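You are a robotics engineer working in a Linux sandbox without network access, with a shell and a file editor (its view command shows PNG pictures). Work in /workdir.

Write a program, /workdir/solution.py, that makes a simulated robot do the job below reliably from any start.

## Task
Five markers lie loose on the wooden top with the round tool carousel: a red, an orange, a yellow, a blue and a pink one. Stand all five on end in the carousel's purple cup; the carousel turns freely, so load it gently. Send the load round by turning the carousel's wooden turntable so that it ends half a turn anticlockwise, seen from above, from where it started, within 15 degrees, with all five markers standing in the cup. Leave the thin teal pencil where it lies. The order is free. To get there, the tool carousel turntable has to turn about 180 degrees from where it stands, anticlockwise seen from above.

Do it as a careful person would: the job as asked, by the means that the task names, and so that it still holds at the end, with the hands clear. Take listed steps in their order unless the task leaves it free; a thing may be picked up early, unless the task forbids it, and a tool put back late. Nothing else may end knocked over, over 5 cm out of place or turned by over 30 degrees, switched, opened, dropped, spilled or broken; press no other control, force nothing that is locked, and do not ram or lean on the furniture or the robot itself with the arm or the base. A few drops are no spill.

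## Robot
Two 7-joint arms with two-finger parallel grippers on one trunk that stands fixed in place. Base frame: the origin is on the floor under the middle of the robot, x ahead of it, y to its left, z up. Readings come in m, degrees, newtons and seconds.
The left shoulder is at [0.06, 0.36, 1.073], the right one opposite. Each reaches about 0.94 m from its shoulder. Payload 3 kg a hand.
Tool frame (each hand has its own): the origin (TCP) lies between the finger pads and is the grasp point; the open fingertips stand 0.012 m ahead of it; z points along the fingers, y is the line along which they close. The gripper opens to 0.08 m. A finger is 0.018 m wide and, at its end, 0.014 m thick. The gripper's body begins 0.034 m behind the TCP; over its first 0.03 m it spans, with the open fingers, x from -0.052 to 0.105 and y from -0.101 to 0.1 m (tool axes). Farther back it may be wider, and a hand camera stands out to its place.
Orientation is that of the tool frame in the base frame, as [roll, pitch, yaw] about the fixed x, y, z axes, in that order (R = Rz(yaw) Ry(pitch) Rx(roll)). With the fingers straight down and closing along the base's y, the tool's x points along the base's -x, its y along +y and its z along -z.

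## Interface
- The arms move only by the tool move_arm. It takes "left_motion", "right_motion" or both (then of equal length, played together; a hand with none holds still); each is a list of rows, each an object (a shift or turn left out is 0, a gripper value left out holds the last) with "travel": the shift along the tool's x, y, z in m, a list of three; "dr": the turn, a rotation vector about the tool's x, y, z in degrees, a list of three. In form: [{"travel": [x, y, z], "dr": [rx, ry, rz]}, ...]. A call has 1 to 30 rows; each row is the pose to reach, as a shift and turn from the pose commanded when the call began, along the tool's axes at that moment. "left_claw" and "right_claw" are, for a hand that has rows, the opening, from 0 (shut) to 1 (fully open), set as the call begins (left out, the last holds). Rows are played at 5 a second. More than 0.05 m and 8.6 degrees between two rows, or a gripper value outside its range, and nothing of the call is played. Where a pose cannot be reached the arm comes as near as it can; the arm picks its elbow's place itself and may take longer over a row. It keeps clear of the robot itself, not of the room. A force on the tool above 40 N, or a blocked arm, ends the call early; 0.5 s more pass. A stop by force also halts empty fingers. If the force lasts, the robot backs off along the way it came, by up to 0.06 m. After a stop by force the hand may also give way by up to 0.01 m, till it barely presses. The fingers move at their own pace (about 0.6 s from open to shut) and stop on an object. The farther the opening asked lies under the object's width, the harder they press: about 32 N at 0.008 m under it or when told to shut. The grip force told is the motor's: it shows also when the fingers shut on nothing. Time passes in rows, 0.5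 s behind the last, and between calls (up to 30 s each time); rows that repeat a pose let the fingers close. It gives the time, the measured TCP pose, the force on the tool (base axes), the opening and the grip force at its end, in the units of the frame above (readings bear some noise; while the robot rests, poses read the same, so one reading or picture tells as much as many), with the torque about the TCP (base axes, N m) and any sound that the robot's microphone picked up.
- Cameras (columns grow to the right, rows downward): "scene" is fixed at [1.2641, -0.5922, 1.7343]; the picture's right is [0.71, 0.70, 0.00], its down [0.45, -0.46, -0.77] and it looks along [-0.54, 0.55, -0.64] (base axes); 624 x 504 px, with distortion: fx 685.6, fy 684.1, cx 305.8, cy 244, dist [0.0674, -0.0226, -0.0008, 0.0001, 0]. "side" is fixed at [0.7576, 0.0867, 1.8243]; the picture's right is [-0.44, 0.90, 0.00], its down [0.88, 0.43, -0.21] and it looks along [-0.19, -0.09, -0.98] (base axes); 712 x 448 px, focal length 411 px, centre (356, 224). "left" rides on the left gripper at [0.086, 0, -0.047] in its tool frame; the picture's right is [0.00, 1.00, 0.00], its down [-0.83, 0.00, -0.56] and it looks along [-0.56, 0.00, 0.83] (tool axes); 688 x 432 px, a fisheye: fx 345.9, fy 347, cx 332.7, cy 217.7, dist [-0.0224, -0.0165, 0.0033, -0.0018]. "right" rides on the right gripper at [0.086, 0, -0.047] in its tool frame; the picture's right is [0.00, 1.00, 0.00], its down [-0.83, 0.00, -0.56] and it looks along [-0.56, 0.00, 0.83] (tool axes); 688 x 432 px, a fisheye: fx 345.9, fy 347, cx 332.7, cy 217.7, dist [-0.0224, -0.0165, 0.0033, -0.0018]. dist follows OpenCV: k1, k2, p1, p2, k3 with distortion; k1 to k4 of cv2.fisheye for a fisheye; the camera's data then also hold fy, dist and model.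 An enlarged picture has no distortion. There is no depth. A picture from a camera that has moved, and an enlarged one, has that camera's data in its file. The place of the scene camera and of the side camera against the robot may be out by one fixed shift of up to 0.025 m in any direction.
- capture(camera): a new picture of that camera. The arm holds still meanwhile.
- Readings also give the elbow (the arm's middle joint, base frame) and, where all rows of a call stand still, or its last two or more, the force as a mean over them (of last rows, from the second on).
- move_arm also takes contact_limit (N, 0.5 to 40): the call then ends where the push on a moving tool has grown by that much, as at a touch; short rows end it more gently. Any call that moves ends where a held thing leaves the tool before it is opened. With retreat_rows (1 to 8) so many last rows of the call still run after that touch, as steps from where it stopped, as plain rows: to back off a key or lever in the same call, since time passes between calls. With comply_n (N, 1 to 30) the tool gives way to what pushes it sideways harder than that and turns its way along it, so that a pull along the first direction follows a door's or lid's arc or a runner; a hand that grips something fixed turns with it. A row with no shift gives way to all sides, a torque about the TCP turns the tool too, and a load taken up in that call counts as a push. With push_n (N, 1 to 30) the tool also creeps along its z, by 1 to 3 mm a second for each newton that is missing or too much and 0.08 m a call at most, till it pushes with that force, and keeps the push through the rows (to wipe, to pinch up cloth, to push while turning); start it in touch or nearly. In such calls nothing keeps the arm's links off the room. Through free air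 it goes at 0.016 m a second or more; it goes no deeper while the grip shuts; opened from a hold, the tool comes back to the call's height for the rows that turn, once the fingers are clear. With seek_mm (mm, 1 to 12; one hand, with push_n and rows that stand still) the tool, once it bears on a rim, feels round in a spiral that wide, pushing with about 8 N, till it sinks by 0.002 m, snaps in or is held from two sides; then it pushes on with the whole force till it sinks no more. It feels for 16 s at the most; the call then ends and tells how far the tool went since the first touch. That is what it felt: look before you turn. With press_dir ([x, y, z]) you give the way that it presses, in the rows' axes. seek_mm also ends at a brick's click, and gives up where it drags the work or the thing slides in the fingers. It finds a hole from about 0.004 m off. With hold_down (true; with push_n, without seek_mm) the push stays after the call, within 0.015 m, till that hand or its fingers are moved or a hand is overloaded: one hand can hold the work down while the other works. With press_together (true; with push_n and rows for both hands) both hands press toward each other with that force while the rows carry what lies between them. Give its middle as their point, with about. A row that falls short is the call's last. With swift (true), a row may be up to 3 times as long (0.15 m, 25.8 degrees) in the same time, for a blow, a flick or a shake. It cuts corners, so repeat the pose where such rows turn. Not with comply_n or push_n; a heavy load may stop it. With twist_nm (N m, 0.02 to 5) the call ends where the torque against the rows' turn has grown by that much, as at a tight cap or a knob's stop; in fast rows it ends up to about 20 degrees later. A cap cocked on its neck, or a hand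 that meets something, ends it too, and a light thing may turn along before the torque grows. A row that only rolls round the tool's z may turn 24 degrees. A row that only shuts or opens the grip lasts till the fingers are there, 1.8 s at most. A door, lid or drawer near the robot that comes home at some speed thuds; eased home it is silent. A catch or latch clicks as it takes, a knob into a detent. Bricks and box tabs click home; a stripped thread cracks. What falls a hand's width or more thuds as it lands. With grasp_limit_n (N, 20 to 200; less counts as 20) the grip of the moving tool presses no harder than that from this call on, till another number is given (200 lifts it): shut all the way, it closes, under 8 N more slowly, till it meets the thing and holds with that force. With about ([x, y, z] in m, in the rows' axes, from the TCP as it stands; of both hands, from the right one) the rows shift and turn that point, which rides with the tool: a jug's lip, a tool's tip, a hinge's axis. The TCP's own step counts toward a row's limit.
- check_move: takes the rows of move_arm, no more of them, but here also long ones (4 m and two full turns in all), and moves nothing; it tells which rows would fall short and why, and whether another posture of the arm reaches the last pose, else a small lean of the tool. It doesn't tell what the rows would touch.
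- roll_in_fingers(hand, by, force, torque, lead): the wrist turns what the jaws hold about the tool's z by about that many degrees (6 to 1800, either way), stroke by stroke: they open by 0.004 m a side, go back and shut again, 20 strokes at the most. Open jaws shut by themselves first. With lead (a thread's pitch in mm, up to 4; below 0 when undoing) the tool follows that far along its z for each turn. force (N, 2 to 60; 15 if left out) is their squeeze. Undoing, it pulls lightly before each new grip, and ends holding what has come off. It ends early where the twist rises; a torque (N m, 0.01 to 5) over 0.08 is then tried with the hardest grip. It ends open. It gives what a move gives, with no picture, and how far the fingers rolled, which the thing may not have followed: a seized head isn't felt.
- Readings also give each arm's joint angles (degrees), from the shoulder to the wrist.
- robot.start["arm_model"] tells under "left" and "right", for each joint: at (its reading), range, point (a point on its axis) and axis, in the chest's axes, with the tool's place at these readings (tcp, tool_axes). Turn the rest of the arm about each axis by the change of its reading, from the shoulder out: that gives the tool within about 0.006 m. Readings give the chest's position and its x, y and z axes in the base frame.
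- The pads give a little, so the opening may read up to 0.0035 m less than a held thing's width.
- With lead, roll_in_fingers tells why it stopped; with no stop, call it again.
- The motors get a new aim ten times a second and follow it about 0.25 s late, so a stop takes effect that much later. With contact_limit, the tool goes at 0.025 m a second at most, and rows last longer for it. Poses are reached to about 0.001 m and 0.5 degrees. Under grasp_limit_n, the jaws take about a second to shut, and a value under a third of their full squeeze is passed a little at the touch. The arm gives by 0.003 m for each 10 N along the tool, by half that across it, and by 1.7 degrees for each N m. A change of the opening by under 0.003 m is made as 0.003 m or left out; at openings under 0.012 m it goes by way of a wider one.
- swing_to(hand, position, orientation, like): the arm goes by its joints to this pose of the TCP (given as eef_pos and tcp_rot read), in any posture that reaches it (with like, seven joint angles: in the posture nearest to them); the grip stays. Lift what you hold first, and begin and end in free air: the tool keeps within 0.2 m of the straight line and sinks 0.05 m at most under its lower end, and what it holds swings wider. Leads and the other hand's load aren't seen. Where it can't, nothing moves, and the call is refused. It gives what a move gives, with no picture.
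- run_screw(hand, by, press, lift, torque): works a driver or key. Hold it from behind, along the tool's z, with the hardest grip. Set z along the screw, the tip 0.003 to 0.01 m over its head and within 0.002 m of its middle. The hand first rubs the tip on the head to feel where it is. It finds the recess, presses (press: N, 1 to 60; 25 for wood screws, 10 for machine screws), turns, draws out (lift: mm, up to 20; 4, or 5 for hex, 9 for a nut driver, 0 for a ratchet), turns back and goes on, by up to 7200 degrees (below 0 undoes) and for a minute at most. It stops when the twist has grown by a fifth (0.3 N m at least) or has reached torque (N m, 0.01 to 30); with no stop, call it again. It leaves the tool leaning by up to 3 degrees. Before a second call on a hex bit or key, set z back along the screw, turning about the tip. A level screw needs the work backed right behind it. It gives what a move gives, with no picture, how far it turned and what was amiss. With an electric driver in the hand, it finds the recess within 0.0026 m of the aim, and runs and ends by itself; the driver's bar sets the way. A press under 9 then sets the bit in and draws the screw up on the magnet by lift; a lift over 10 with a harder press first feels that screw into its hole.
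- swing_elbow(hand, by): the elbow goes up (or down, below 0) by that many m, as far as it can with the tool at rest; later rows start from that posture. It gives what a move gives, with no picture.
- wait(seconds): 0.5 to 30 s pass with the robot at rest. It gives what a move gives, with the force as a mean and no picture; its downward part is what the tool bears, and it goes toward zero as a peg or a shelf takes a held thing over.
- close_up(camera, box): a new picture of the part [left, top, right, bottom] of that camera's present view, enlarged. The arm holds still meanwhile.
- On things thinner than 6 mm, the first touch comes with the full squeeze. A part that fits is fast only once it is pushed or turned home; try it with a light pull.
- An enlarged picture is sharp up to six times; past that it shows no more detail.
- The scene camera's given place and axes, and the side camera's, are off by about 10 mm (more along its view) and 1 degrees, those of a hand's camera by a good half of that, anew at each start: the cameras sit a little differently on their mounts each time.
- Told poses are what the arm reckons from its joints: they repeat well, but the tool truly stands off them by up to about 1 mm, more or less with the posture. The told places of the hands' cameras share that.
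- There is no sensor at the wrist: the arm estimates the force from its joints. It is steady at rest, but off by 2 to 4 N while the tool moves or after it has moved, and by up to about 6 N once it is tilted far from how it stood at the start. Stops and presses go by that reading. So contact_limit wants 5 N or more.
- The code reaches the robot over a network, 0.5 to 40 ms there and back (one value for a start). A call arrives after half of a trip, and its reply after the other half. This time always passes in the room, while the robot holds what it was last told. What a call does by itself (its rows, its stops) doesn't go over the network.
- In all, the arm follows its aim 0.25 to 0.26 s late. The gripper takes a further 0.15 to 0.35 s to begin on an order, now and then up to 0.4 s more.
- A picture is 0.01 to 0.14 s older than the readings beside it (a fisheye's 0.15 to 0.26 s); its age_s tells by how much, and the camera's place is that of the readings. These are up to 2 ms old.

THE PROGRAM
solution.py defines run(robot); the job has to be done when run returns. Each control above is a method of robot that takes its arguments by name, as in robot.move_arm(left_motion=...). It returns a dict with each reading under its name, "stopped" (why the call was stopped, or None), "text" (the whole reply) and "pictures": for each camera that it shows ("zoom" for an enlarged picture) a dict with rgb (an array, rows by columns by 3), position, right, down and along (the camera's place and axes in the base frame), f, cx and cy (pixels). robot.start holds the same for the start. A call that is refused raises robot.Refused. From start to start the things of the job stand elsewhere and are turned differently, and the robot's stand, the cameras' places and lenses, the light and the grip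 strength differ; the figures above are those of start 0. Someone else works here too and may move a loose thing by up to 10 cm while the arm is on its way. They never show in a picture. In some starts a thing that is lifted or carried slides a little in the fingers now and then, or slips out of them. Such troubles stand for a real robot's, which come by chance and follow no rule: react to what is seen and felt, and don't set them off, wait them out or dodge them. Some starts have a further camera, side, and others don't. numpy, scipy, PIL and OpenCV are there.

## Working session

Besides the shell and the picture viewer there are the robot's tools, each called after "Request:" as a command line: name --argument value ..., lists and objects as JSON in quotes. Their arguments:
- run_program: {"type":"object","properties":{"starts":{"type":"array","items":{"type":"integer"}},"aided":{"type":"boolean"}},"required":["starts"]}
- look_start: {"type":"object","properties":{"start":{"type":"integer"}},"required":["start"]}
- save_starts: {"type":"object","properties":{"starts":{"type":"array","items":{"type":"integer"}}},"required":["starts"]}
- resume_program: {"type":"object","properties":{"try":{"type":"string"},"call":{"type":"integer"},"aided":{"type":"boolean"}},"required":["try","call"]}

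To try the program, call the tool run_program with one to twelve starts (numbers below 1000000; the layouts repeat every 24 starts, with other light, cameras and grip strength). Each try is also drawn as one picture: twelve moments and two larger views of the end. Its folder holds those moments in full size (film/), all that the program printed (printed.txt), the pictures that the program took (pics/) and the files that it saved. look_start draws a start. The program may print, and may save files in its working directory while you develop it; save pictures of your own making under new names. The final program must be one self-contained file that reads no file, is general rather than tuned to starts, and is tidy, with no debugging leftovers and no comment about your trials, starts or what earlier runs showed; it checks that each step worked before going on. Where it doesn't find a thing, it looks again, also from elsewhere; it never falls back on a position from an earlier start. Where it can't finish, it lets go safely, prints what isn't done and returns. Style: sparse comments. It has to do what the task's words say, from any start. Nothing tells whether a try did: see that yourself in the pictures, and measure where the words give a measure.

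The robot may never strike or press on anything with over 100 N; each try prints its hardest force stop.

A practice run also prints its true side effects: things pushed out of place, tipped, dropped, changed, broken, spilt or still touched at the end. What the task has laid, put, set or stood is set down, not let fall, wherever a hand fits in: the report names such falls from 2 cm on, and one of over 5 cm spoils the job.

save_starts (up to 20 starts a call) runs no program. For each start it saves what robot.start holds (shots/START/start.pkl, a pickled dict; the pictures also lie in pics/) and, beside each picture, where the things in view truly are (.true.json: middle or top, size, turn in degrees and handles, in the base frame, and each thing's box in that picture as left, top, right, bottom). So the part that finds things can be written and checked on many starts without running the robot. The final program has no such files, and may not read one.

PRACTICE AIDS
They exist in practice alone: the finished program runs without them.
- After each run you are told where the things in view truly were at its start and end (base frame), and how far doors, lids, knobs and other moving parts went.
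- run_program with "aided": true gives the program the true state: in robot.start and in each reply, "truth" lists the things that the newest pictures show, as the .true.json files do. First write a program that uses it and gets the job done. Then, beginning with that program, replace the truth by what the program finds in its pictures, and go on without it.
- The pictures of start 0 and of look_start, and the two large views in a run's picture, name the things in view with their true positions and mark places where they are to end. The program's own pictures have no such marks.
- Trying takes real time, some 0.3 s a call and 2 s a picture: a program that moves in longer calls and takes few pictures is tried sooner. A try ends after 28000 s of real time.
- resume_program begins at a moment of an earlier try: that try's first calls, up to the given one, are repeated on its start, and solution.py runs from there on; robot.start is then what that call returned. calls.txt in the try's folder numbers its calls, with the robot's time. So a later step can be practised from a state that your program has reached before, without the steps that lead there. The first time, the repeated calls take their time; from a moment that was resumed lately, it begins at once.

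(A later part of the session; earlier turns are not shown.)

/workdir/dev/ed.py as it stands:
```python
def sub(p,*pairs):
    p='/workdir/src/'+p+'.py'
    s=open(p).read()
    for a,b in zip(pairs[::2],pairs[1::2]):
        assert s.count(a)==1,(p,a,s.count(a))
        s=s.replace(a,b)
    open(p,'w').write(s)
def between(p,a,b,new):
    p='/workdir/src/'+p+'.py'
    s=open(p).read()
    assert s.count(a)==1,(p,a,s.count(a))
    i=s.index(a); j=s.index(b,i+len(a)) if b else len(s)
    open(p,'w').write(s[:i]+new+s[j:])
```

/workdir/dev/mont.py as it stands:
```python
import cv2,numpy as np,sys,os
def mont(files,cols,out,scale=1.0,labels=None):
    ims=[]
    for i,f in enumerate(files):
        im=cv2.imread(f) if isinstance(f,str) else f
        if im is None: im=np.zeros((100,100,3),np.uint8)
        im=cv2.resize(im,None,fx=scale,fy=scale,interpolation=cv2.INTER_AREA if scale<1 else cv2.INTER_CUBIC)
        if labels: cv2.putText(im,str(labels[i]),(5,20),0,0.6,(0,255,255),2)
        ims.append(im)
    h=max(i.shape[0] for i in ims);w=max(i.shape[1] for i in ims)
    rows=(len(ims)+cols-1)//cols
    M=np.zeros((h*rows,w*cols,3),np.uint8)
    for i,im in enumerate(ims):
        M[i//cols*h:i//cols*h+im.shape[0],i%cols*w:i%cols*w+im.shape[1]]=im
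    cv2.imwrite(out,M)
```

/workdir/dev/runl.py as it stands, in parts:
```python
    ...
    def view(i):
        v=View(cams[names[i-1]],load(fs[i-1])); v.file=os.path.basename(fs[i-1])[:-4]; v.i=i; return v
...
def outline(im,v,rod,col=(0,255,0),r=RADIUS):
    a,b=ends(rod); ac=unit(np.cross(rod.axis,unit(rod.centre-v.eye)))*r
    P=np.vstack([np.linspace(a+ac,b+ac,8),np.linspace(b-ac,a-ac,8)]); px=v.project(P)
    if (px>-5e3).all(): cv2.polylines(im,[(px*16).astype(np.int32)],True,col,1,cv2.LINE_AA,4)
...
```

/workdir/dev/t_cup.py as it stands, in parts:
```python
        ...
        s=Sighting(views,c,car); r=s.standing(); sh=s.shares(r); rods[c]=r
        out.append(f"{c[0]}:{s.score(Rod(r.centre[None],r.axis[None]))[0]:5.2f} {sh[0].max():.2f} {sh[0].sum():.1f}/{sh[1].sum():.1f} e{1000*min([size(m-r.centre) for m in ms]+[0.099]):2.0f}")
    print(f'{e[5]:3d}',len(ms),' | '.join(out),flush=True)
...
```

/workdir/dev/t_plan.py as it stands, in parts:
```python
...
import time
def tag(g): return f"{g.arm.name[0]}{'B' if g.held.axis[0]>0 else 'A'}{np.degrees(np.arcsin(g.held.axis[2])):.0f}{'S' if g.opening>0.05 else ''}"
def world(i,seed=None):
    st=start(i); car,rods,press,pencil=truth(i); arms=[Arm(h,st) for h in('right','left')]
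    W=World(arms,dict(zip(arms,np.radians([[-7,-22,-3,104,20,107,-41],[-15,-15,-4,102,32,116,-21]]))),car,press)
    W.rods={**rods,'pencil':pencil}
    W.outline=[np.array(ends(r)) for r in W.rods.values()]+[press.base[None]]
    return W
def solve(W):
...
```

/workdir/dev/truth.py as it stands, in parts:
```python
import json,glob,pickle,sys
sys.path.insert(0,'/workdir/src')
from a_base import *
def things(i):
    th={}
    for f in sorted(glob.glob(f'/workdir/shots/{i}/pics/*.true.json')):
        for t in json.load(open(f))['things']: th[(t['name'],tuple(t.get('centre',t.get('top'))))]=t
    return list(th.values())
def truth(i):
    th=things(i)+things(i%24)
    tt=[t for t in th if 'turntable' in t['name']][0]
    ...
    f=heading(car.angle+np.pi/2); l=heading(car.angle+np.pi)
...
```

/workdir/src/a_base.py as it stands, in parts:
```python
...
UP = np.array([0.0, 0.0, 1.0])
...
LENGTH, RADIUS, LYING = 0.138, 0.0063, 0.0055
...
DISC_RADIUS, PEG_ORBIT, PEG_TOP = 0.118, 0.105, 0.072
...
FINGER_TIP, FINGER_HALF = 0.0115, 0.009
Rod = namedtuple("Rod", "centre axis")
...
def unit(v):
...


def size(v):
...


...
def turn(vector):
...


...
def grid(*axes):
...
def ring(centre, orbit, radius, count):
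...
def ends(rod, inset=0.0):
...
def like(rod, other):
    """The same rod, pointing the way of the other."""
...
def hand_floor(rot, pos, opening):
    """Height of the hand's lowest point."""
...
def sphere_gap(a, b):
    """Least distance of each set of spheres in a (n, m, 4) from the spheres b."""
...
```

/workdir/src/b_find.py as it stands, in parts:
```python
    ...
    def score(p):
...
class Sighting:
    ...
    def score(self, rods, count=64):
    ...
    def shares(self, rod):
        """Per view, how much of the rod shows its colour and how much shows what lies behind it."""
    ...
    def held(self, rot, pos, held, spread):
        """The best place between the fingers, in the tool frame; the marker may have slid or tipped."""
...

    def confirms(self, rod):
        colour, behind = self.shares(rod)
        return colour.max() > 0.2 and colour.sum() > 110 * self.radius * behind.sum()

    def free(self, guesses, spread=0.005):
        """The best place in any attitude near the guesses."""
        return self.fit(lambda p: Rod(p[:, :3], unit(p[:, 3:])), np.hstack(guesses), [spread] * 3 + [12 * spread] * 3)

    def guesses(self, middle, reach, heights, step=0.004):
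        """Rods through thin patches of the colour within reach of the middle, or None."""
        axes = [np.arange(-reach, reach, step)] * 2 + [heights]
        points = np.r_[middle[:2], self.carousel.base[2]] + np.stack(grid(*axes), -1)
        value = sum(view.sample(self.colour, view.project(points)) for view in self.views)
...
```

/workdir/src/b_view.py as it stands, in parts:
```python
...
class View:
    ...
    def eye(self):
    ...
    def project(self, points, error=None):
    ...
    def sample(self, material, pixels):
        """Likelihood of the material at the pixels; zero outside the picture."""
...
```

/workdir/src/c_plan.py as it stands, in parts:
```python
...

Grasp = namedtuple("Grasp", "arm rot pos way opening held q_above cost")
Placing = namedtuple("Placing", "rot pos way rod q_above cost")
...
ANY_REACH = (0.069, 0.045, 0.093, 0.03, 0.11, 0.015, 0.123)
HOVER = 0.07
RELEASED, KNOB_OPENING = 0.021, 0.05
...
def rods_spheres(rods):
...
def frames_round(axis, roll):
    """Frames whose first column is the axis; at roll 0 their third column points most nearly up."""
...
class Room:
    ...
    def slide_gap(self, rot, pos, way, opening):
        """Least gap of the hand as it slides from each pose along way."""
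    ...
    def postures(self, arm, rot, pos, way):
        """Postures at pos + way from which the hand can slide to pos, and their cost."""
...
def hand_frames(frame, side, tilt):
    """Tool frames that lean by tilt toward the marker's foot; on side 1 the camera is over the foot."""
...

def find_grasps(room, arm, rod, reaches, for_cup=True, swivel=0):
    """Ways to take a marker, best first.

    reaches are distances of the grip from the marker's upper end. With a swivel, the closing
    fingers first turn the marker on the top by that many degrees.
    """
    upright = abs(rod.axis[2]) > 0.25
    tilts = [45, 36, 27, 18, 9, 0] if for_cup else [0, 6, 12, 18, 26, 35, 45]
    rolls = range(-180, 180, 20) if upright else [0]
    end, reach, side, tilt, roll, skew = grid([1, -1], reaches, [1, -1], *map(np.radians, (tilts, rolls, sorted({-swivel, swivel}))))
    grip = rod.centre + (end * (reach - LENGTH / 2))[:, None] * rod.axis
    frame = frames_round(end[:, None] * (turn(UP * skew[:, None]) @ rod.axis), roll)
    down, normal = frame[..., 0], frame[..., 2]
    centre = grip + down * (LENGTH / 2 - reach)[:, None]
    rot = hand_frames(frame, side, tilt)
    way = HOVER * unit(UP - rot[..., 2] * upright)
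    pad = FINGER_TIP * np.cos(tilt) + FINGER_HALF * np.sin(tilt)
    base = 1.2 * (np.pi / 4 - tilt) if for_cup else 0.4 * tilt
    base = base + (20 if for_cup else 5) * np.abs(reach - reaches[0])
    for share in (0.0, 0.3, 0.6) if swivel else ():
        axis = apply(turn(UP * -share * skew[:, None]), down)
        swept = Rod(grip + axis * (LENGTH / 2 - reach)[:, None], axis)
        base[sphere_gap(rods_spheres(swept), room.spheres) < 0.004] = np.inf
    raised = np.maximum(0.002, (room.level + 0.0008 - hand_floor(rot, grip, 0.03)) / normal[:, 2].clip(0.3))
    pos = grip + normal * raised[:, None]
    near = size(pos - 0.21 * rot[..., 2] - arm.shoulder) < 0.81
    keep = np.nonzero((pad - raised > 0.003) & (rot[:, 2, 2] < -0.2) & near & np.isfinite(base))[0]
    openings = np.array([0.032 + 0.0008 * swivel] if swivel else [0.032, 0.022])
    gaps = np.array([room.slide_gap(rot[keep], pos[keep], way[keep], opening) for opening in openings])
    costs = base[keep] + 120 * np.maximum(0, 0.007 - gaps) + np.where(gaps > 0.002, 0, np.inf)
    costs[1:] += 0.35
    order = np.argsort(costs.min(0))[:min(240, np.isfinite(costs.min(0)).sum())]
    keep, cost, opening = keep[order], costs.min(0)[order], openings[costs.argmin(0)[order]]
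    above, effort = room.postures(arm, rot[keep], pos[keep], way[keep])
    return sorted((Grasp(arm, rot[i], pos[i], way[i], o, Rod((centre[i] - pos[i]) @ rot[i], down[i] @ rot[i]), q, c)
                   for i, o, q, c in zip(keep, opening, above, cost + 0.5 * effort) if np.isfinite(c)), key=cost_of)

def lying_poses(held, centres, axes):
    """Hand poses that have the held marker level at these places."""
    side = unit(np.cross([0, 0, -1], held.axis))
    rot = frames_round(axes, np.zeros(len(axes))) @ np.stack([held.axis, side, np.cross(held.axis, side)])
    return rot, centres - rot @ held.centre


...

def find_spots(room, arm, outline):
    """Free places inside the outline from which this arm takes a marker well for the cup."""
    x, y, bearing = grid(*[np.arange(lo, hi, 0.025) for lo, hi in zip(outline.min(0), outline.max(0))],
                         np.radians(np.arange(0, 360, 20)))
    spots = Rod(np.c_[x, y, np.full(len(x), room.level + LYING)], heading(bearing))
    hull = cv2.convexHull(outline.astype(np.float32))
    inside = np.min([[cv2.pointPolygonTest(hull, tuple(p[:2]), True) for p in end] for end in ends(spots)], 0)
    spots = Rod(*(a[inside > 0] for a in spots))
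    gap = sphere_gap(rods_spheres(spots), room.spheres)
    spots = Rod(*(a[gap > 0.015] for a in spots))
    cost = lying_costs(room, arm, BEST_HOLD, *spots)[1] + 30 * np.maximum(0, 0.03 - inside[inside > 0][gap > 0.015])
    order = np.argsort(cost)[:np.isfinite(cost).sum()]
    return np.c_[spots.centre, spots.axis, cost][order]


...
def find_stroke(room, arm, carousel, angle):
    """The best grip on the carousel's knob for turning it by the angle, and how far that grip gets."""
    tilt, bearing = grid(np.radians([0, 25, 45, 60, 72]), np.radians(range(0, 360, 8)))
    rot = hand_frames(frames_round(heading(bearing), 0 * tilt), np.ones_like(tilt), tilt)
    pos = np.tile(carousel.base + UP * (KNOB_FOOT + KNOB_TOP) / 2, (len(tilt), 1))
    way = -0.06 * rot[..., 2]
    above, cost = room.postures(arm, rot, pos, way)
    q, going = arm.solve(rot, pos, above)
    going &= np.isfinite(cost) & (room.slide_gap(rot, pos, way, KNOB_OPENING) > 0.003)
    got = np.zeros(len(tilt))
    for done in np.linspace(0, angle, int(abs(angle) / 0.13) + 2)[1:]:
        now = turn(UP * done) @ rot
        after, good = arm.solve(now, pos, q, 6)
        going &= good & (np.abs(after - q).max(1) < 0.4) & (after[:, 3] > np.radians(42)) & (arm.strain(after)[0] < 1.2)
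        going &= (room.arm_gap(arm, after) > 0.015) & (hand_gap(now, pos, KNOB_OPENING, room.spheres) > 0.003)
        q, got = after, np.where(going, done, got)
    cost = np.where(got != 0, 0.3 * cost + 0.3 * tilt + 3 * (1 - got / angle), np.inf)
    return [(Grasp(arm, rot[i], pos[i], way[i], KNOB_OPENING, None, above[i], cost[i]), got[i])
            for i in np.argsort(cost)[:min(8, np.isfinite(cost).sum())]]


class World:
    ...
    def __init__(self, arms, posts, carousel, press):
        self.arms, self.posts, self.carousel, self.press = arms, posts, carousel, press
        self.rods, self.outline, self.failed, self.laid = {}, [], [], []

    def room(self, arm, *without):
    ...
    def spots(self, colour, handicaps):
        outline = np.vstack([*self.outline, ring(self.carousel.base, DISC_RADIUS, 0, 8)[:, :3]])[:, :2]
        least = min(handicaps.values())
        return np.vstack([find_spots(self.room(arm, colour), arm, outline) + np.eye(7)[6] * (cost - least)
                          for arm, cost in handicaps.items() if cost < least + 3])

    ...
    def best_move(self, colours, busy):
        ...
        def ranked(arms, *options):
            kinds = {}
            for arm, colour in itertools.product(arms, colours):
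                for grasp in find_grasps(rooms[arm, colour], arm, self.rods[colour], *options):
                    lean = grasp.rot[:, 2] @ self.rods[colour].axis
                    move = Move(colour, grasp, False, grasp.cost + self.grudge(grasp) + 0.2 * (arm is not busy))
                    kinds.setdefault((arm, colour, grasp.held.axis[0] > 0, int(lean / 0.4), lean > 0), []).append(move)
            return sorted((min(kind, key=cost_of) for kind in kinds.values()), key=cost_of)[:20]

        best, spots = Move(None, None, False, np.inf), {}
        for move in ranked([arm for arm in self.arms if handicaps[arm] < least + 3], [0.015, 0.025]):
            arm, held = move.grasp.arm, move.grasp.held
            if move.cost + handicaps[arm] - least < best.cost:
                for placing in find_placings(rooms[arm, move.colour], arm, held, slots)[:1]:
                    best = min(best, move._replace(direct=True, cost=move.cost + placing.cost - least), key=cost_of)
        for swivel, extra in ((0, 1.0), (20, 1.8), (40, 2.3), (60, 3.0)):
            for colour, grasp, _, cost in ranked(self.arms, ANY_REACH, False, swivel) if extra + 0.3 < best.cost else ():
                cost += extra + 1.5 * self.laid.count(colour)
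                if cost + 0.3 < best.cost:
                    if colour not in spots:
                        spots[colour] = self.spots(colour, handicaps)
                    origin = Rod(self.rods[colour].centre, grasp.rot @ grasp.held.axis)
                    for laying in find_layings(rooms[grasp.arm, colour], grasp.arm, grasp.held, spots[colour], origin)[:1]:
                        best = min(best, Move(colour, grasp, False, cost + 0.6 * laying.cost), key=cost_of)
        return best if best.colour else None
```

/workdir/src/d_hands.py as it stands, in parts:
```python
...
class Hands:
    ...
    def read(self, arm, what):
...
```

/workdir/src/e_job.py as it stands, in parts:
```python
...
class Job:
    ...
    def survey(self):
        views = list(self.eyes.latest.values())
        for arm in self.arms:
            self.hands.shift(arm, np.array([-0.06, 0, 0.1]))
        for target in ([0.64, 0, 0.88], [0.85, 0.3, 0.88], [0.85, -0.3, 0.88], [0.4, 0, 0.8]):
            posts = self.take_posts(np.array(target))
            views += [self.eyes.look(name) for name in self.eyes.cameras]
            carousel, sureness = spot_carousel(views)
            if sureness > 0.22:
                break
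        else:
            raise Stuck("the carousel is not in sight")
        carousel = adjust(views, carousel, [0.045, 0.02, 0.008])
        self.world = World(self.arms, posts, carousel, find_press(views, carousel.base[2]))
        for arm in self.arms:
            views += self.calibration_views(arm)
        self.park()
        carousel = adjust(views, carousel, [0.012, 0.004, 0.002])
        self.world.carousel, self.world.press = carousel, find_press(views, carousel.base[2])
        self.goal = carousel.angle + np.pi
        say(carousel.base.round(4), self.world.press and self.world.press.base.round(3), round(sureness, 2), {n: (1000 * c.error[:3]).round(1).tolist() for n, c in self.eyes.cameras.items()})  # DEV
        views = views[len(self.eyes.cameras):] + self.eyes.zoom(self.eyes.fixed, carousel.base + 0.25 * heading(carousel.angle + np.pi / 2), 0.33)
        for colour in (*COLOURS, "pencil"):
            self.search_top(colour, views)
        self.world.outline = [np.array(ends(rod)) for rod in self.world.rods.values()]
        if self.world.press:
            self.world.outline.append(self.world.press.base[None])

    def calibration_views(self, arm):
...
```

View /tmp/m.png

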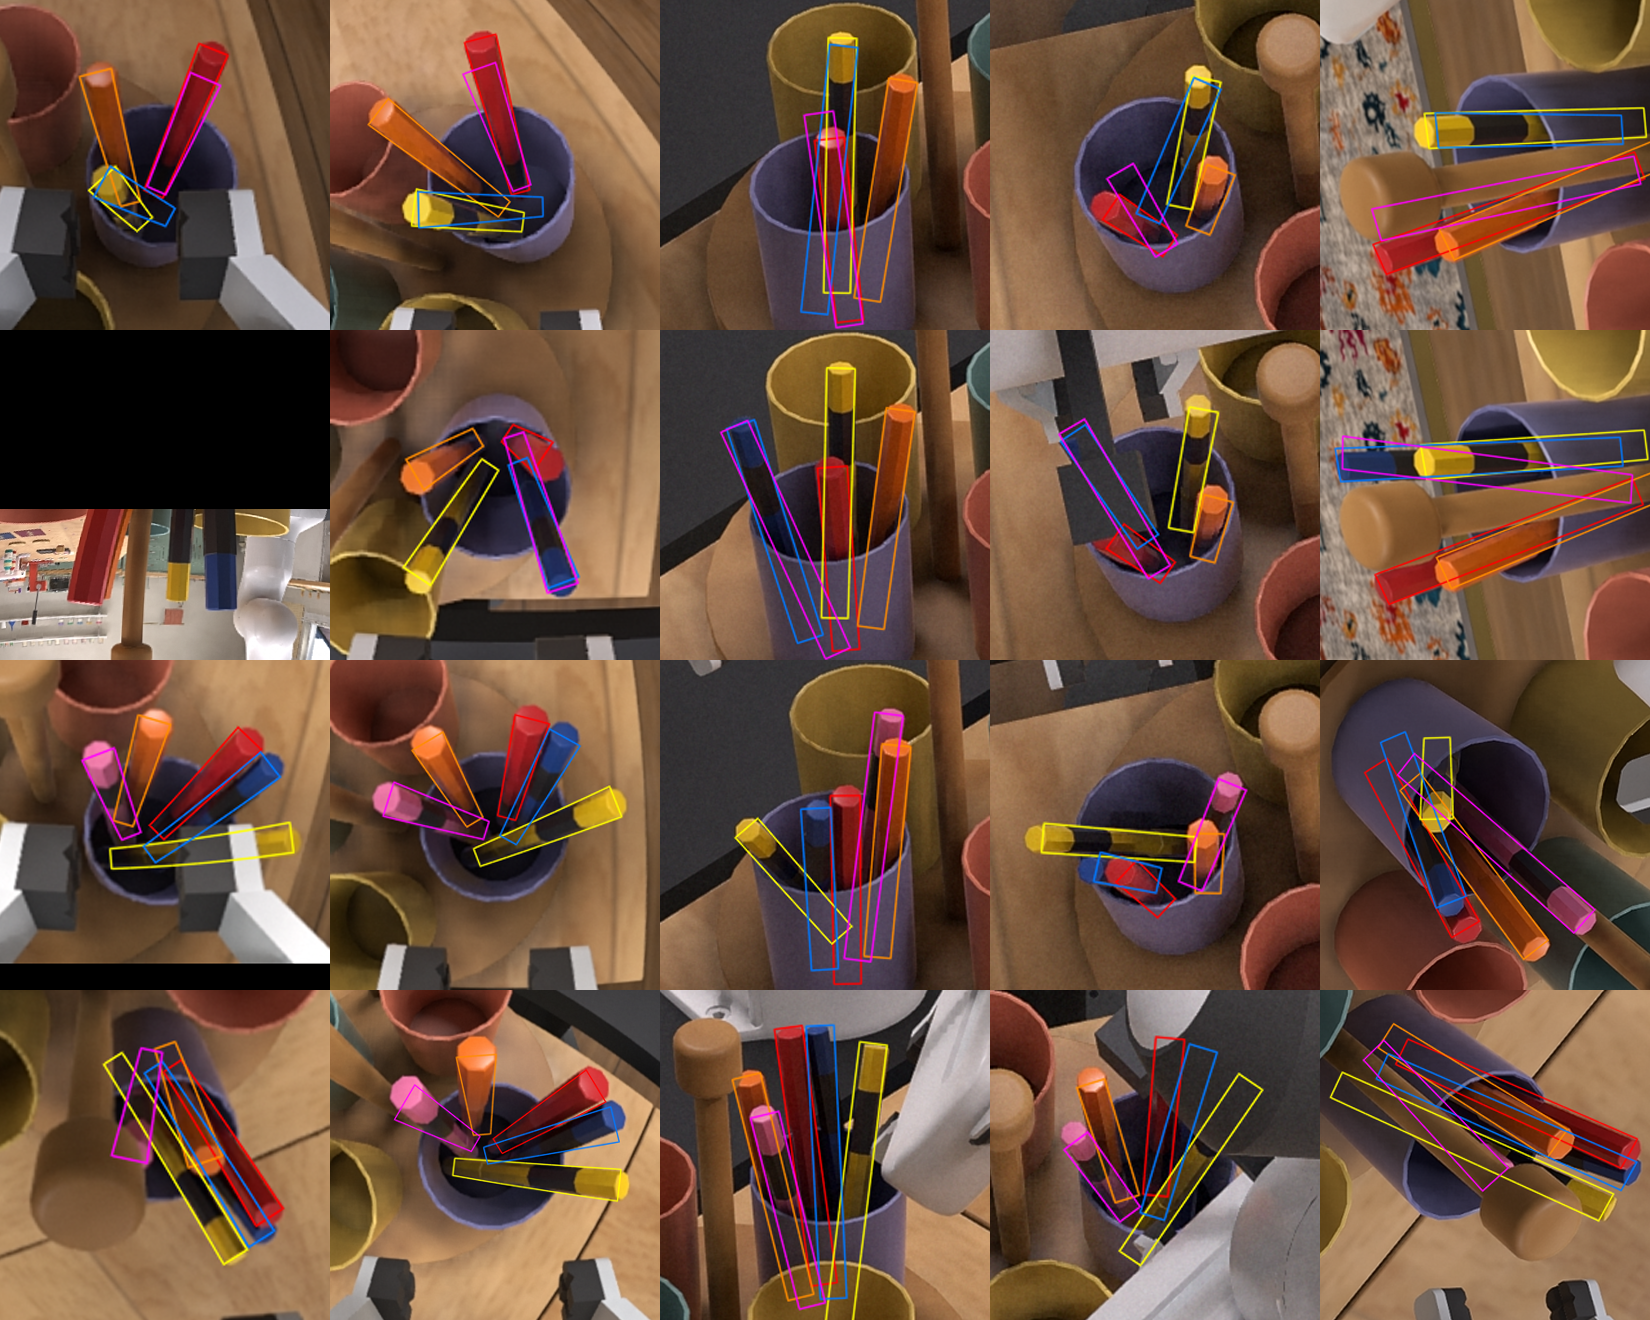

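```bash
cd /workdir/dev; export OMP_NUM_THREADS=1 OPENBLAS_NUM_THREADS=1; python3 - <<'E'
from ed import *
between('b_find','    def confirms(self','    def free(','''    def confirms(self, rod):
        colour, behind = self.shares(rod)
        return colour.max() > 0.2 and colour.sum() > 110 * self.radius * behind.sum()

    def tips(self, rod):
        """Per view, how well the upper end of the rod shows its colour."""
        tip = like(rod, Rod(None, UP))
        points = tip.centre + np.linspace(LENGTH / 2 - 0.011, LENGTH / 2 - 0.002, 4)[:, None] * tip.axis
        points = (points[:, None] + np.vstack([np.eye(3), -np.eye(3)]) * 0.003).reshape(-1, 3)
        return np.array([view.sample(self.colour, view.project(points)).mean() for view in self.views])

''')
s=open('t_cup.py').read()
s=s.replace('''{s.score(Rod(r.centre[None],r.axis[None]))[0]:5.2f} {sh[0].max():.2f} {sh[0].sum():.1f}/{sh[1].sum():.1f} e''','''{' '.join(f'{100*t:2.0f}' for t in sorted(s.tips(r))[::-1][:3])} e''')
open('t_cup.py','w').write(s)
E
(python3 t_cup.py 009_start0 > /tmp/o0 &  python3 t_cup.py 009_start8; wait; cat /tmp/o0); grep -v 'in cup' ../runs/009_start0/dev.txt | cut -c1-170 | head -60
```

```text
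 28 1 r: 3  0  0 e25 | o:98 96 93 e 3 | y: 0  0  0 e23 | b: 6  4  1 e17 | p: 0  0  0 e17
 38 2 r:97 96 96 e 2 | o:96 96 95 e 3 | y: 0  0  0 e17 | b:11  1  0 e19 | p:15 13  0 e14
 48 3 r:99 97 97 e 1 | o:97 97 74 e 2 | y:96 91 88 e 4 | b: 0  0  0 e12 | p: 9  0  0 e 5
 58 4 r:97 95 92 e 0 | o:97 96 91 e 2 | y:95 89 88 e 3 | b:99 99 94 e 1 | p: 0  0  0 e 7
 67 4 r:98 98 71 e 0 | o:98 97 83 e 1 | y:95 82 23 e 4 | b:94 94 93 e 1 | p:38  0  0 e16
 85 5 r:97 96 95 e 1 | o:94 84 74 e 1 | y:96 95 93 e 3 | b:100 99 97 e 3 | p:100 100 100 e 2
 94 5 r:98 95 93 e 2 | o:97 90 83 e 3 | y:91 89 80 e 2 | b:75 61 31 e 5 | p:99 99 95 e 1
103 5 r:98 93 92 e 1 | o:96 95 87 e 1 | y:93 92 87 e 3 | b:83 80 45 e 6 | p:100 100 97 e 3
120 5 r:98 93 91 e 1 | o:97 94 87 e 1 | y:92 92 89 e 3 | b:89 75 54 e 6 | p:100 100 96 e 3
133 5 r:91 90 77 e 2 | o:94 70 63 e 4 | y:95 82 82 e 3 | b:90 78 58 e 2 | p:100 100 98 e 2
 28 1 r:98 95 93 e 1 | o: 1  1  0 e 2 | y: 0  0  0 e 3 | b: 0  0  0 e 2 | p: 0  0  0 e 2
 46 2 r:96 93 93 e 2 | o: 2  1  0 e 2 | y:91 89 87 e 3 | b: 0  0  0 e 3 | p: 3  0  0 e 2
 70 3 r:98 95 93 e 1 | o: 2  0  0 e 4 | y:95 90 81 e 4 | b: 0  0  0 e 4 | p:100 100 100 e 1
 87 4 r:98 95 95 e 2 | o: 0  0  0 e 4 | y:94 89 86 e 3 | b:98 97 95 e 2 | p:100 100 100 e 2
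 96 4 r:96 58 51 e 3 | o: 2  0  0 e 1 | y:89 77  0 e 1 | b:100 95  0 e 2 | p:100 99 98 e 1
112 5 r:98 96 93 e 2 | o:94 93 89 e 1 | y:92 92 89 e 6 | b:100 100 98 e 2 | p:100 100 100 e 1
125 5 r:97 94 92 e 2 | o:97 96 84 e 4 | y:86 74 69 e 5 | b:90 86 84 e 2 | p:100 100 99 e 3
134 5 r:96 96 93 e 2 | o:95 60  0 e 1 | y:88 37  6 e 8 | b:100 98 61 e 3 | p:100 98  0 e 9
146 5 r:98 96 96 e 1 | o:97 94 66 e 1 | y:88 88 84 e 3 | b:97 97 88 e 3 | p:100 99 99 e 4
[0.5434 0.0084 0.8495] [0.776 0.363 0.85 ] 0.63 {'scene': [-7.7, 10.5, -19.3], 'right': [1.7, -7.2, 3.9], 'left': [2.3, 2.5, -7.2], 'side': [-12.4, 1.9, -15.7]}
[41 18] red on top [ 0.67  -0.155  0.855] [0.69 0.41] moved None  err [1, -1, -1] lean 90
[41 18] orange on top [ 0.786 -0.054  0.855] [0.58 0.54] moved None  err [-1, 0, -1] lean 90
[41 18] yellow on top [0.791 0.022 0.855] [0.49 0.66] moved None  err [2, 0, -1] lean 90
[41 18] blue on top [0.741 0.11  0.855] [0.58 0.4 ] moved None  err [0, 2, -1] lean 90
[41 18] pink on top [0.872 0.174 0.855] [0.8 0.4] moved None  err [0, 2, -1] lean 90
[41 18] pencil on top [0.956 0.051 0.853] [0.82 0.87] moved None  err [84, -121, -3] lean 90
[41 18] == red right B18 direct=True open=0.032 cost=0.8 
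[58 19] yellow on top [0.788 0.027 0.855] [0.46 0.21] moved 6  err [-1, 5, -1] lean 90
[58 19] blue on top [0.693 0.119 0.855] [0.38 0.11] moved 49  err [-48, 11, -1] lean 90
[58 19] hover 2.6  err [0, 1, -1] lean 90
[61 19] down [-0.3 -0.1  0.2] F=[0.8, 0.9, 5.1] 
[64 19] place 0.0 [ 14.  19. 101.] of 58 
[68 23] hold moved 4.0 [[50, 0, 31, 65], [5, 6, 12, 4]] w=0.0118  err [-1, 1, 1] lean 7 err [-1, 1, 4] lean 6
[68 23] place 0.0 [ 14.  19. 101.] of 57 
[89 28] == blue left A18 direct=True open=0.032 cost=1.0 
[103 30] yellow on top [0.787 0.022 0.855] [0.45 0.2 ] moved 4  err [-2, 0, -1] lean 90
[103 30] blue on top [0.74  0.109 0.855] [0.67 0.11] moved 49  err [-1, 1, -1] lean 90
[103 30] == blue left A0 direct=True open=0.032 cost=1.3 
[111 31] hover 0.9  err [-1, 1, -1] lean 90
[114 31] down [-0.1  0.2  0.8] F=[1.4, -0.9, 1.2] 
[117 31] place 0.9 [-14.  19. 101.] of 36 
   !! l t=118.6 stop=stopped (left hand): the held thing left the tool; the commanded pose is now the measured one err=[ 45.7  13.8 -99.5] 13.1 F=[1.6, 2.8, -2.4] w=0.0
   !! posture [ -7.   1.   1.  12.  10. -18.  -8.]
[119 31] !! slipped 
[123 36] blue on top [ 0.754 -0.016  0.855] [0.46 0.58] moved None  err [2, 3, -7] lean 90
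[123 36] == yellow right B9 direct=True open=0.032 cost=1.6 
[132 37] orange on top [ 0.786 -0.058  0.855] [0.49 0.08] moved 6  err [-3, -1, -1] lean 90
[132 37] yellow on top [0.784 0.023 0.855] [0.63 0.12] moved 7  err [-5, 2, -1] lean 90
[132 37] blue on top [ 0.751 -0.019  0.855] [0.77 0.04] moved 5  err [-1, 0, -7] lean 90
[132 37] hover 7.4  err [-5, 2, -1] lean 90
[135 37] down [ 0.3 -0.1  0.3] F=[0.1, 1.3, 0.9] 
[138 37] place 0.6 [ 23.  -4. 101.] of 59 
[142 41] hold moved 2.9 [[23, 0, 37, 65], [28, 8, 37, 7]] w=0.0118  err [0, 0, 4] lean 7 err [0, -1, 2] lean 7
[142 41] place 0.6 [ 23.  -4. 101.] of 56 
[162 46] == orange right A0 direct=False open=0.032 cost=2.2 
[179 47] orange on top [ 0.79  -0.057  0.855] [0.75 0.06] moved 6  err [1, 1, -1] lean 90
[179 47] blue on top [ 0.756 -0.03   0.855] [0.62 0.09] moved 43  err [5, 2, -1] lean 90
[179 47] pink on top [0.879 0.176 0.855] [0.58 0.05] moved 9  err [7, 4, -1] lean 90
[179 47] hover 6.5  err [1, 1, -1] lean 90
[179 47] !! blocked 
[179 47] == blue left A6 direct=False open=0.032 cost=2.3 
[192 49] blue on top [ 0.748 -0.031  0.855] [0.61 0.05] moved 8  err [-3, 1, -1] lean 90
[192 49] hover 7.6  err [-3, 1, -1] lean 90
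[192 49] !! blocked 
[192 49] == pink left A12 direct=False open=0.032 cost=2.1 
[204 50] pink on top [0.872 0.17  0.855] [0.81 0.01] moved 5  err [0, -2, -1] lean 90
[204 50] hover 5.5  err [0, -2, -1] lean 90
[206 50] down [-0.1 -0.1  0.7] F=[0.8, 0.2, 0.1] 
[209 50] place 1.1 [257. 190.   5.] of 12 
[215 54] hold moved 3.0 [[61, 51, 16, 51], [7, 0, 11, 3]] w=0.0118  err [0, 0, 0] lean 90 err [0, 1, 0] lean 88
[215 54] place 1.1 [257. 190.   5.] of 12 
[223 55] !! orange not on top [ 0.786 -0.057  0.855] [[13], [21]] 
[230 60] orange on top [ 0.792 -0.057  0.855] [0.52 0.54] moved None  err [3, 1, -1] lean 90
[230 60] == pink right B45 direct=True open=0.032 cost=0.6 
[239 61] hover 3.2  err [0, -1, -1] lean 90
[241 61] down [ 0.3 -0.2 -0.1] F=[2.8, 1.0, 2.5] 
[244 61] place 0.7 [-16.  16. 101.] of 31 
[252 65] hold moved 3.0 [[76, 60, 81, 79], [0, 2, 5, 1]] w=0.0106  err [-1, -2, 1] lean 7 err [-1, 0, -1] lean 7
[252 65] place 0.7 [-16.  16. 101.] of 33 
```

```bash
cd /workdir/dev; export OMP_NUM_THREADS=1 OPENBLAS_NUM_THREADS=1; python3 - <<'E'
from t_plan import *
W=world(3); print(W.carousel,W.press)
for c,r in W.rods.items(): print(c,r.centre.round(3),np.degrees(np.arctan2(r.axis[1],r.axis[0])).round())
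from mont import mont
import os
mont([f'../shots/3/pics/000_{n}.png' for n in ('scene','side') if os.path.exists(f'../shots/3/pics/000_{n}.png')],2,'/tmp/m.png',1)
E
```

```text
Carousel(base=array([ 0.597, -0.042,  0.85 ]), angle=np.float64(-1.5707963267948966)) Press(base=array([0.72, 0.3 , 0.85]), angle=np.float64(0.0))
red [ 0.831 -0.187  0.856] -171.0
orange [ 0.899 -0.113  0.856] -155.0
yellow [ 0.895 -0.034  0.856] 9.0
blue [0.871 0.04  0.856] -174.0
pink [0.786 0.11  0.856] -18.0
pencil [0.997 0.    0.853] 0.0
```

View /tmp/m.png

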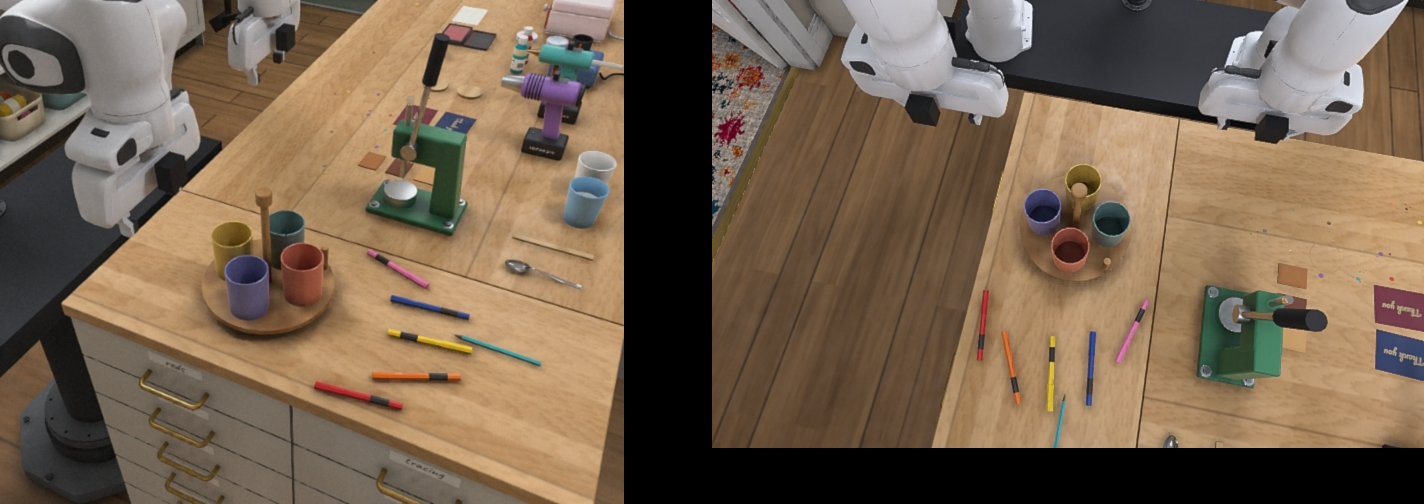

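```bash
cd /workdir/dev; export OMP_NUM_THREADS=1 OPENBLAS_NUM_THREADS=1; python3 - <<'E'
from ed import *
between('c_plan','def find_grasps(','    rot = hand_frames(frame, side, tilt)','''def find_grasps(room, arm, rod, reaches, for_cup=True, swivel=0, drag=0.0):
    """Ways to take a marker, best first.

    reaches are distances of the grip from the marker's upper end. With a swivel (degrees) or
    a drag (m), the closing fingers first turn the marker on the top or draw it sideways.
    """
    upright = abs(rod.axis[2]) > 0.25
    tilts = [45, 36, 27, 18, 9, 0] if for_cup else [0, 6, 12, 18, 26, 35, 45]
    rolls = range(-180, 180, 20) if upright else [0]
    end, reach, side, aside, tilt, roll, skew = grid(
        [1, -1], reaches, [1, -1], sorted({-drag, drag}), *map(np.radians, (tilts, rolls, sorted({-swivel, swivel}))))
    frame = frames_round(end[:, None] * (turn(UP * skew[:, None]) @ rod.axis), roll)
    down, normal, drawn = frame[..., 0], frame[..., 2], aside[:, None] * frame[..., 1]
    grip = rod.centre + (end * (reach - LENGTH / 2))[:, None] * rod.axis + drawn
    centre = grip + down * (LENGTH / 2 - reach)[:, None]
''')
sub('c_plan','swept = Rod(grip + axis *','swept = Rod(grip - share * drawn + axis *',
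'np.array([0.032 + 0.0008 * swivel] if swivel else [0.032, 0.022])','np.array([min(0.08, 0.032 + 0.0008 * swivel + 2 * drag)] if swivel else [0.032, 0.022])',
'''        for swivel, extra in ((0, 1.0), (20, 1.8), (40, 2.3), (60, 3.0)):
            for colour, grasp, _, cost in ranked(self.arms, ANY_REACH, False, swivel) if''','''        for extra, *shove in ((1.0, 0, 0), (1.8, 20, 0), (2.3, 40, 0), (2.6, 20, 0.02), (3.0, 60, 0), (3.2, 35, 0.014)):
            for colour, grasp, _, cost in ranked(self.arms, ANY_REACH, False, *shove) if''')
sub('c_plan',"if swivel else ():\n        axis","if swivel else ():\n        axis")
s=open('t_plan.py').read().replace("{'S' if g.opening>0.05 else ''}","{f'S{1000*g.opening:.0f}' if g.opening>0.04 else ''}");open('t_plan.py','w').write(s)
E
python3 t_plan.py 3 & python3 t_plan.py 2; wait
```

```text
2 26s re:rB9 0.9/0.1@46 r2 [or:rB45S80 1.6/2.2 r1] or:rB45 0.1/0.7@334 r2 [ye:rB45S80 1.2/1.0 r1] ye:rB45 0.1/0.6@118 r3 bl:lA9 0.9/0.6@190 r3 pi:lA9 1.1/0.5@300 r2
3 31s re:rB36 0.4/0.0@46 r2 or:rA9 0.8/0.7@334 r2 bl:rB18 1.2/0.8@118 r3 [pi:rA18S48 0.5/0.5 r2] pi:rB45 0.1/0.6@190 r2 STUCK ['yellow']
```

```bash
cd /workdir/dev; export OMP_NUM_THREADS=1 OPENBLAS_NUM_THREADS=1; python3 - <<'E'
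from t_plan import *
W=world(3)
for c in ('red','orange','blue','pink'): del W.rods[c]
for without in (['yellow'],['yellow','pencil']):
  for sw,dr in ((0,0),(10,0),(20,0),(20,.02),(30,.016),(40,0),(35,.014),(60,0)):
    out=[]
    for arm in W.arms:
        gs=find_grasps(W.room(arm,*without),arm,W.rods['yellow'],ANY_REACH,False,sw,dr)
        out+=[f"{tag(g)} c{g.cost:.1f} h{np.degrees(np.arctan2(*(g.rot@g.held.axis)[1::-1])):.0f} p{g.pos[:2].round(3)}" for g in gs[:2]]
    print(without,sw,dr,out)
E
```

```text
['yellow'] 0 0 []
['yellow'] 10 0 []
['yellow'] 20 0 []
['yellow'] 20 0.02 []
['yellow'] 30 0.016 []
['yellow'] 40 0 []
['yellow'] 35 0.014 []
['yellow'] 60 0 []
['yellow', 'pencil'] 0 0 []
['yellow', 'pencil'] 10 0 []
['yellow', 'pencil'] 20 0 []
['yellow', 'pencil'] 20 0.02 ['rB18S80 c1.0 h29 p[ 0.851 -0.06 ]', 'rB18S80 c1.5 h29 p[ 0.866 -0.058]']
['yellow', 'pencil'] 30 0.016 ['rB18S80 c1.1 h39 p[ 0.852 -0.055]', 'rA26S80 c1.2 h39 p[ 0.881 -0.05 ]']
['yellow', 'pencil'] 40 0 ['rA26S64 c1.0 h49 p[ 0.856 -0.04 ]', 'rA26S64 c1.1 h49 p[ 0.871 -0.038]']
['yellow', 'pencil'] 35 0.014 ['rA26S80 c0.9 h44 p[ 0.866 -0.05 ]', 'rA18S80 c1.1 h44 p[ 0.851 -0.053]']
['yellow', 'pencil'] 60 0 ['rA26S80 c0.7 h69 p[ 0.842 -0.042]', 'rB45S80 c0.7 h69 p[ 0.856 -0.04 ]']
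```

```bash
cd /workdir/dev; export OMP_NUM_THREADS=1 OPENBLAS_NUM_THREADS=1; python3 - <<'E'
from ed import *
between('c_plan','def find_grasps(','def lying_poses','''def find_grasps(room, arm, rod, reaches, for_cup=True, swivel=0, drag=False):
    """Ways to take a marker, best first.

    reaches are distances of the grip from the marker's upper end. With a swivel, the closing fingers
    first turn the marker on the top by that many degrees; with drag, the open hand turns it about its foot.
    """
    upright = abs(rod.axis[2]) > 0.25
    tilts = [45, 36, 27, 18, 9, 0] if for_cup else [0, 6, 12, 18, 26, 35, 45]
    rolls = range(-180, 180, 20) if upright else [0]
    end, reach, side, tilt, roll, skew = grid(
        [1, -1], reaches, [1, -1], *map(np.radians, (tilts, rolls, sorted({-swivel, swivel}))))
    lever = (LENGTH - 0.01 - reach) * drag
    pivot = rod.centre + (end * (reach + lever - LENGTH / 2))[:, None] * rod.axis
    base = 1.2 * (np.pi / 4 - tilt) if for_cup else 0.4 * tilt
    base = base + (20 if for_cup else 5) * np.abs(reach - reaches[0])
    for share in (0.4, 0.7, 1.0):
        down = end[:, None] * (turn(UP * share * skew[:, None]) @ rod.axis)
        centre = pivot + down * (LENGTH / 2 - reach - lever)[:, None]
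        if swivel:
            base[sphere_gap(rods_spheres(Rod(centre, down)), room.spheres) < 0.004] = np.inf
    grip, drawn = pivot - lever[:, None] * down, lever[:, None] * (end[:, None] * rod.axis - down)
    frame = frames_round(down, roll)
    rot, normal = hand_frames(frame, side, tilt), frame[..., 2]
    way = HOVER * unit(UP - rot[..., 2] * upright)
    pad = FINGER_TIP * np.cos(tilt) + FINGER_HALF * np.sin(tilt)
    raised = np.maximum(0.002, (room.level + 0.0008 - hand_floor(rot, grip, 0.03)) / normal[:, 2].clip(0.3))
    pos = grip + normal * raised[:, None]
    near = size(pos - 0.21 * rot[..., 2] - arm.shoulder) < 0.81
    keep = np.nonzero((pad - raised > 0.003) & (rot[:, 2, 2] < -0.2) & near & np.isfinite(base))[0]
    openings = np.array([0.032 + 0.0008 * swivel] if swivel else [0.032, 0.022])
    slides = [(pos, way)] + [(pos - drawn, way), (pos, -drawn)] * drag
    gaps = np.min([[room.slide_gap(rot[keep], p[keep], w[keep], opening) for opening in openings] for p, w in slides], 0)
    costs = base[keep] + 120 * np.maximum(0, 0.007 - gaps) + np.where(gaps > 0.002, 0, np.inf)
    costs[1:] += 0.35
    order = np.argsort(costs.min(0))[:min(240, np.isfinite(costs.min(0)).sum())]
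    keep, cost, opening = keep[order], costs.min(0)[order], openings[costs.argmin(0)[order]]
    for p, _ in slides[:2]:
        above, effort = room.postures(arm, rot[keep], p[keep], way[keep])
        cost += 0.5 * effort
    return sorted((Grasp(arm, rot[i], pos[i], way[i], drawn[i], o,
                         Rod((centre[i] - pos[i]) @ rot[i], down[i] @ rot[i]), q, c)
                   for i, o, q, c in zip(keep, opening, above, cost) if np.isfinite(c)), key=cost_of)


''')
sub('c_plan','"arm rot pos way opening held q_above cost"','"arm rot pos way drawn opening held q_above cost"',
'Grasp(arm, rot[i], pos[i], way[i], KNOB_OPENING,','Grasp(arm, rot[i], pos[i], way[i], 0.0, KNOB_OPENING,',
'((1.0, 0, 0), (1.8, 20, 0), (2.3, 40, 0), (2.6, 20, 0.02), (3.0, 60, 0), (3.2, 35, 0.014))','((1.0, 0), (1.8, 20), (2.3, 40), (2.6, 20, True), (3.0, 35, True), (3.2, 60))',
'''    hull = cv2.convexHull(outline.astype(np.float32))
    inside = np.min([[cv2.pointPolygonTest(hull, tuple(p[:2]), True) for p in end] for end in ends(spots)], 0)
''','''    inside = np.minimum(*(depth_inside(outline, end) for end in ends(spots)))
''','''def find_spots(''','''def depth_inside(outline, points):
    hull = cv2.convexHull(outline.astype(np.float32))
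    return np.array([cv2.pointPolygonTest(hull, tuple(point[:2]), True) for point in points])


def find_spots(''',
'''        outline = np.vstack([*self.outline, ring(self.carousel.base, DISC_RADIUS, 0, 8)[:, :3]])[:, :2]
''','','arm, outline) + np.eye(7)','arm, self.outline) + np.eye(7)',
'''                    lean = grasp.rot[:, 2] @''','''                    if grasp.drawn.any() and depth_inside(self.outline, [grasp.pos]) < 0:
                        continue
                    lean = grasp.rot[:, 2] @''',
'''        self.rods, self.outline, self.failed, self.laid = {}, [], [], []
''','''        self.rods, self.outline, self.failed, self.laid = {}, None, [], []

    def mark_outline(self):
        """The wooden top is known to reach as far as the things on it."""
        points = [ring(self.carousel.base, DISC_RADIUS, 0, 8)[:, :3], *map(ends, self.rods.values())]
        self.outline = np.vstack(points + ([self.press.base] if self.press else []))[:, :2]
''')
sub('e_job','''        self.world.outline = [np.array(ends(rod)) for rod in self.world.rods.values()]
        if self.world.press:
            self.world.outline.append(self.world.press.base[None])
''','''        self.world.mark_outline()
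''')
s=open('t_plan.py').read().replace("    W.outline=[np.array(ends(r)) for r in W.rods.values()]+[press.base[None]]\n","    W.mark_outline()\n").replace("{f'S{1000","{'D'*bool(g.drawn.any())}{f'S{1000");open('t_plan.py','w').write(s)
E
python3 t_plan.py 3 & python3 t_plan.py 2; wait
```

```text
2 28s re:rB9 0.9/0.1@46 r2 [or:rB45S80 1.6/2.2 r1] or:rB45 0.1/0.7@334 r2 [ye:rB45S80 1.2/1.0 r1] ye:rB45 0.1/0.6@118 r3 bl:lA9 0.9/0.6@190 r3 pi:lA9 1.1/0.5@300 r2
3 30s re:rB36 0.4/0.0@46 r2 or:rA9 0.8/0.7@334 r2 bl:rB18 1.2/0.8@118 r3 [pi:rA18S48 0.5/0.5 r2] pi:rB45 0.1/0.6@190 r2 STUCK ['yellow']
```

```bash
cd /workdir/dev; export OMP_NUM_THREADS=1 OPENBLAS_NUM_THREADS=1; python3 - <<'E'
from t_plan import *
W=world(3)
for c in ('red','orange','blue','pink'): del W.rods[c]
for without in (['yellow'],['yellow','pencil']):
  for sw,dr in ((20,True),(35,True),(45,True)):
    out=[]
    for arm in W.arms:
        gs=find_grasps(W.room(arm,*without),arm,W.rods['yellow'],ANY_REACH,False,sw,dr)
        out+=[f"{tag(g)} c{g.cost:.1f} h{np.degrees(np.arctan2(*(g.rot@g.held.axis)[1::-1])):.0f} p{g.pos[:2].round(3)} {g.drawn.round(3)}" for g in gs[:2]]
    print(without,sw,dr,out)
E
```

```text
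['yellow'] 20 True []
['yellow'] 35 True []
['yellow'] 45 True ['rB45DS68 c1.6 h54 p[ 0.904 -0.092] [ 0.033 -0.054  0.   ]']
['yellow', 'pencil'] 20 True []
['yellow', 'pencil'] 35 True []
['yellow', 'pencil'] 45 True ['rB45DS68 c1.6 h54 p[ 0.904 -0.092] [ 0.033 -0.054  0.   ]']
```

```bash
cd /workdir/dev; export OMP_NUM_THREADS=1 OPENBLAS_NUM_THREADS=1; python3 - <<'E'
from ed import *
sub('c_plan','(2.6, 20, True), (3.0, 35, True), (3.2, 60))','(2.6, 30, True), (3.0, 60), (3.2, 50, True))',
'''lever[:, None] * (end[:, None] * rod.axis - down)''','''0.75 * lever[:, None] * (end[:, None] * rod.axis - down)''',
'np.array([0.032 + 0.0008 * swivel] if swivel else [0.032, 0.022])','np.array([0.08 if drag else 0.032 + 0.0008 * swivel] if swivel else [0.032, 0.022])')
from t_plan import *
W=world(3)
for c in ('red','orange','blue','pink'): del W.rods[c]
r0=W.rods['yellow']
for d in ([0,0,0],[0.004,0.004,0],[-0.004,0.004,0]):
  W.rods['yellow']=Rod(r0.centre+d,r0.axis)
  for sw,dr in ((30,True),(40,True),(50,True),(60,True)):
    out=[]
    for arm in W.arms:
        gs=find_grasps(W.room(arm,'yellow'),arm,W.rods['yellow'],ANY_REACH,False,sw,dr)
        out+=[f"{tag(g)} c{g.cost:.1f} h{np.degrees(np.arctan2(*(g.rot@g.held.axis)[1::-1])):.0f} p{g.pos[:2].round(3)} {g.drawn.round(3)}" for g in gs[:2]]
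    print(d,sw,dr,out)
E
```

```text
[0, 0, 0] 30 True ['rB18DS80 c1.5 h39 p[ 0.865 -0.096] [ 0.018 -0.04   0.   ]']
[0, 0, 0] 40 True ['rA26DS80 c0.9 h49 p[ 0.879 -0.11 ] [ 0.028 -0.051  0.   ]', 'rA26DS80 c1.0 h49 p[ 0.889 -0.099] [ 0.024 -0.044  0.   ]']
[0, 0, 0] 50 True ['rB45DS80 c1.0 h59 p[ 0.895 -0.122] [ 0.04  -0.059  0.   ]', 'rB45DS80 c1.1 h59 p[ 0.903 -0.109] [ 0.035 -0.052  0.   ]']
[0, 0, 0] 60 True []
[0.004, 0.004, 0] 30 True ['rB18DS80 c1.8 h39 p[ 0.869 -0.092] [ 0.018 -0.04   0.   ]']
[0.004, 0.004, 0] 40 True ['rA26DS80 c0.9 h49 p[ 0.883 -0.106] [ 0.028 -0.051  0.   ]', 'rB45DS80 c1.8 h49 p[ 0.903 -0.083] [ 0.021 -0.037  0.   ]']
[0.004, 0.004, 0] 50 True ['rB45DS80 c1.1 h59 p[ 0.899 -0.118] [ 0.04  -0.059  0.   ]', 'rB45DS80 c1.4 h59 p[ 0.907 -0.105] [ 0.035 -0.052  0.   ]']
[0.004, 0.004, 0] 60 True []
[-0.004, 0.004, 0] 30 True ['rB18DS80 c1.5 h39 p[ 0.861 -0.092] [ 0.018 -0.04   0.   ]', 'rB18DS80 c2.4 h39 p[ 0.873 -0.082] [ 0.015 -0.035  0.   ]']
[-0.004, 0.004, 0] 40 True ['rA26DS80 c0.9 h49 p[ 0.885 -0.095] [ 0.024 -0.044  0.   ]', 'rA26DS80 c1.2 h49 p[ 0.875 -0.106] [ 0.028 -0.051  0.   ]']
[-0.004, 0.004, 0] 50 True ['rB45DS80 c1.1 h59 p[ 0.899 -0.105] [ 0.035 -0.052  0.   ]', 'rB45DS80 c1.1 h59 p[ 0.891 -0.118] [ 0.04  -0.059  0.   ]']
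[-0.004, 0.004, 0] 60 True []
```

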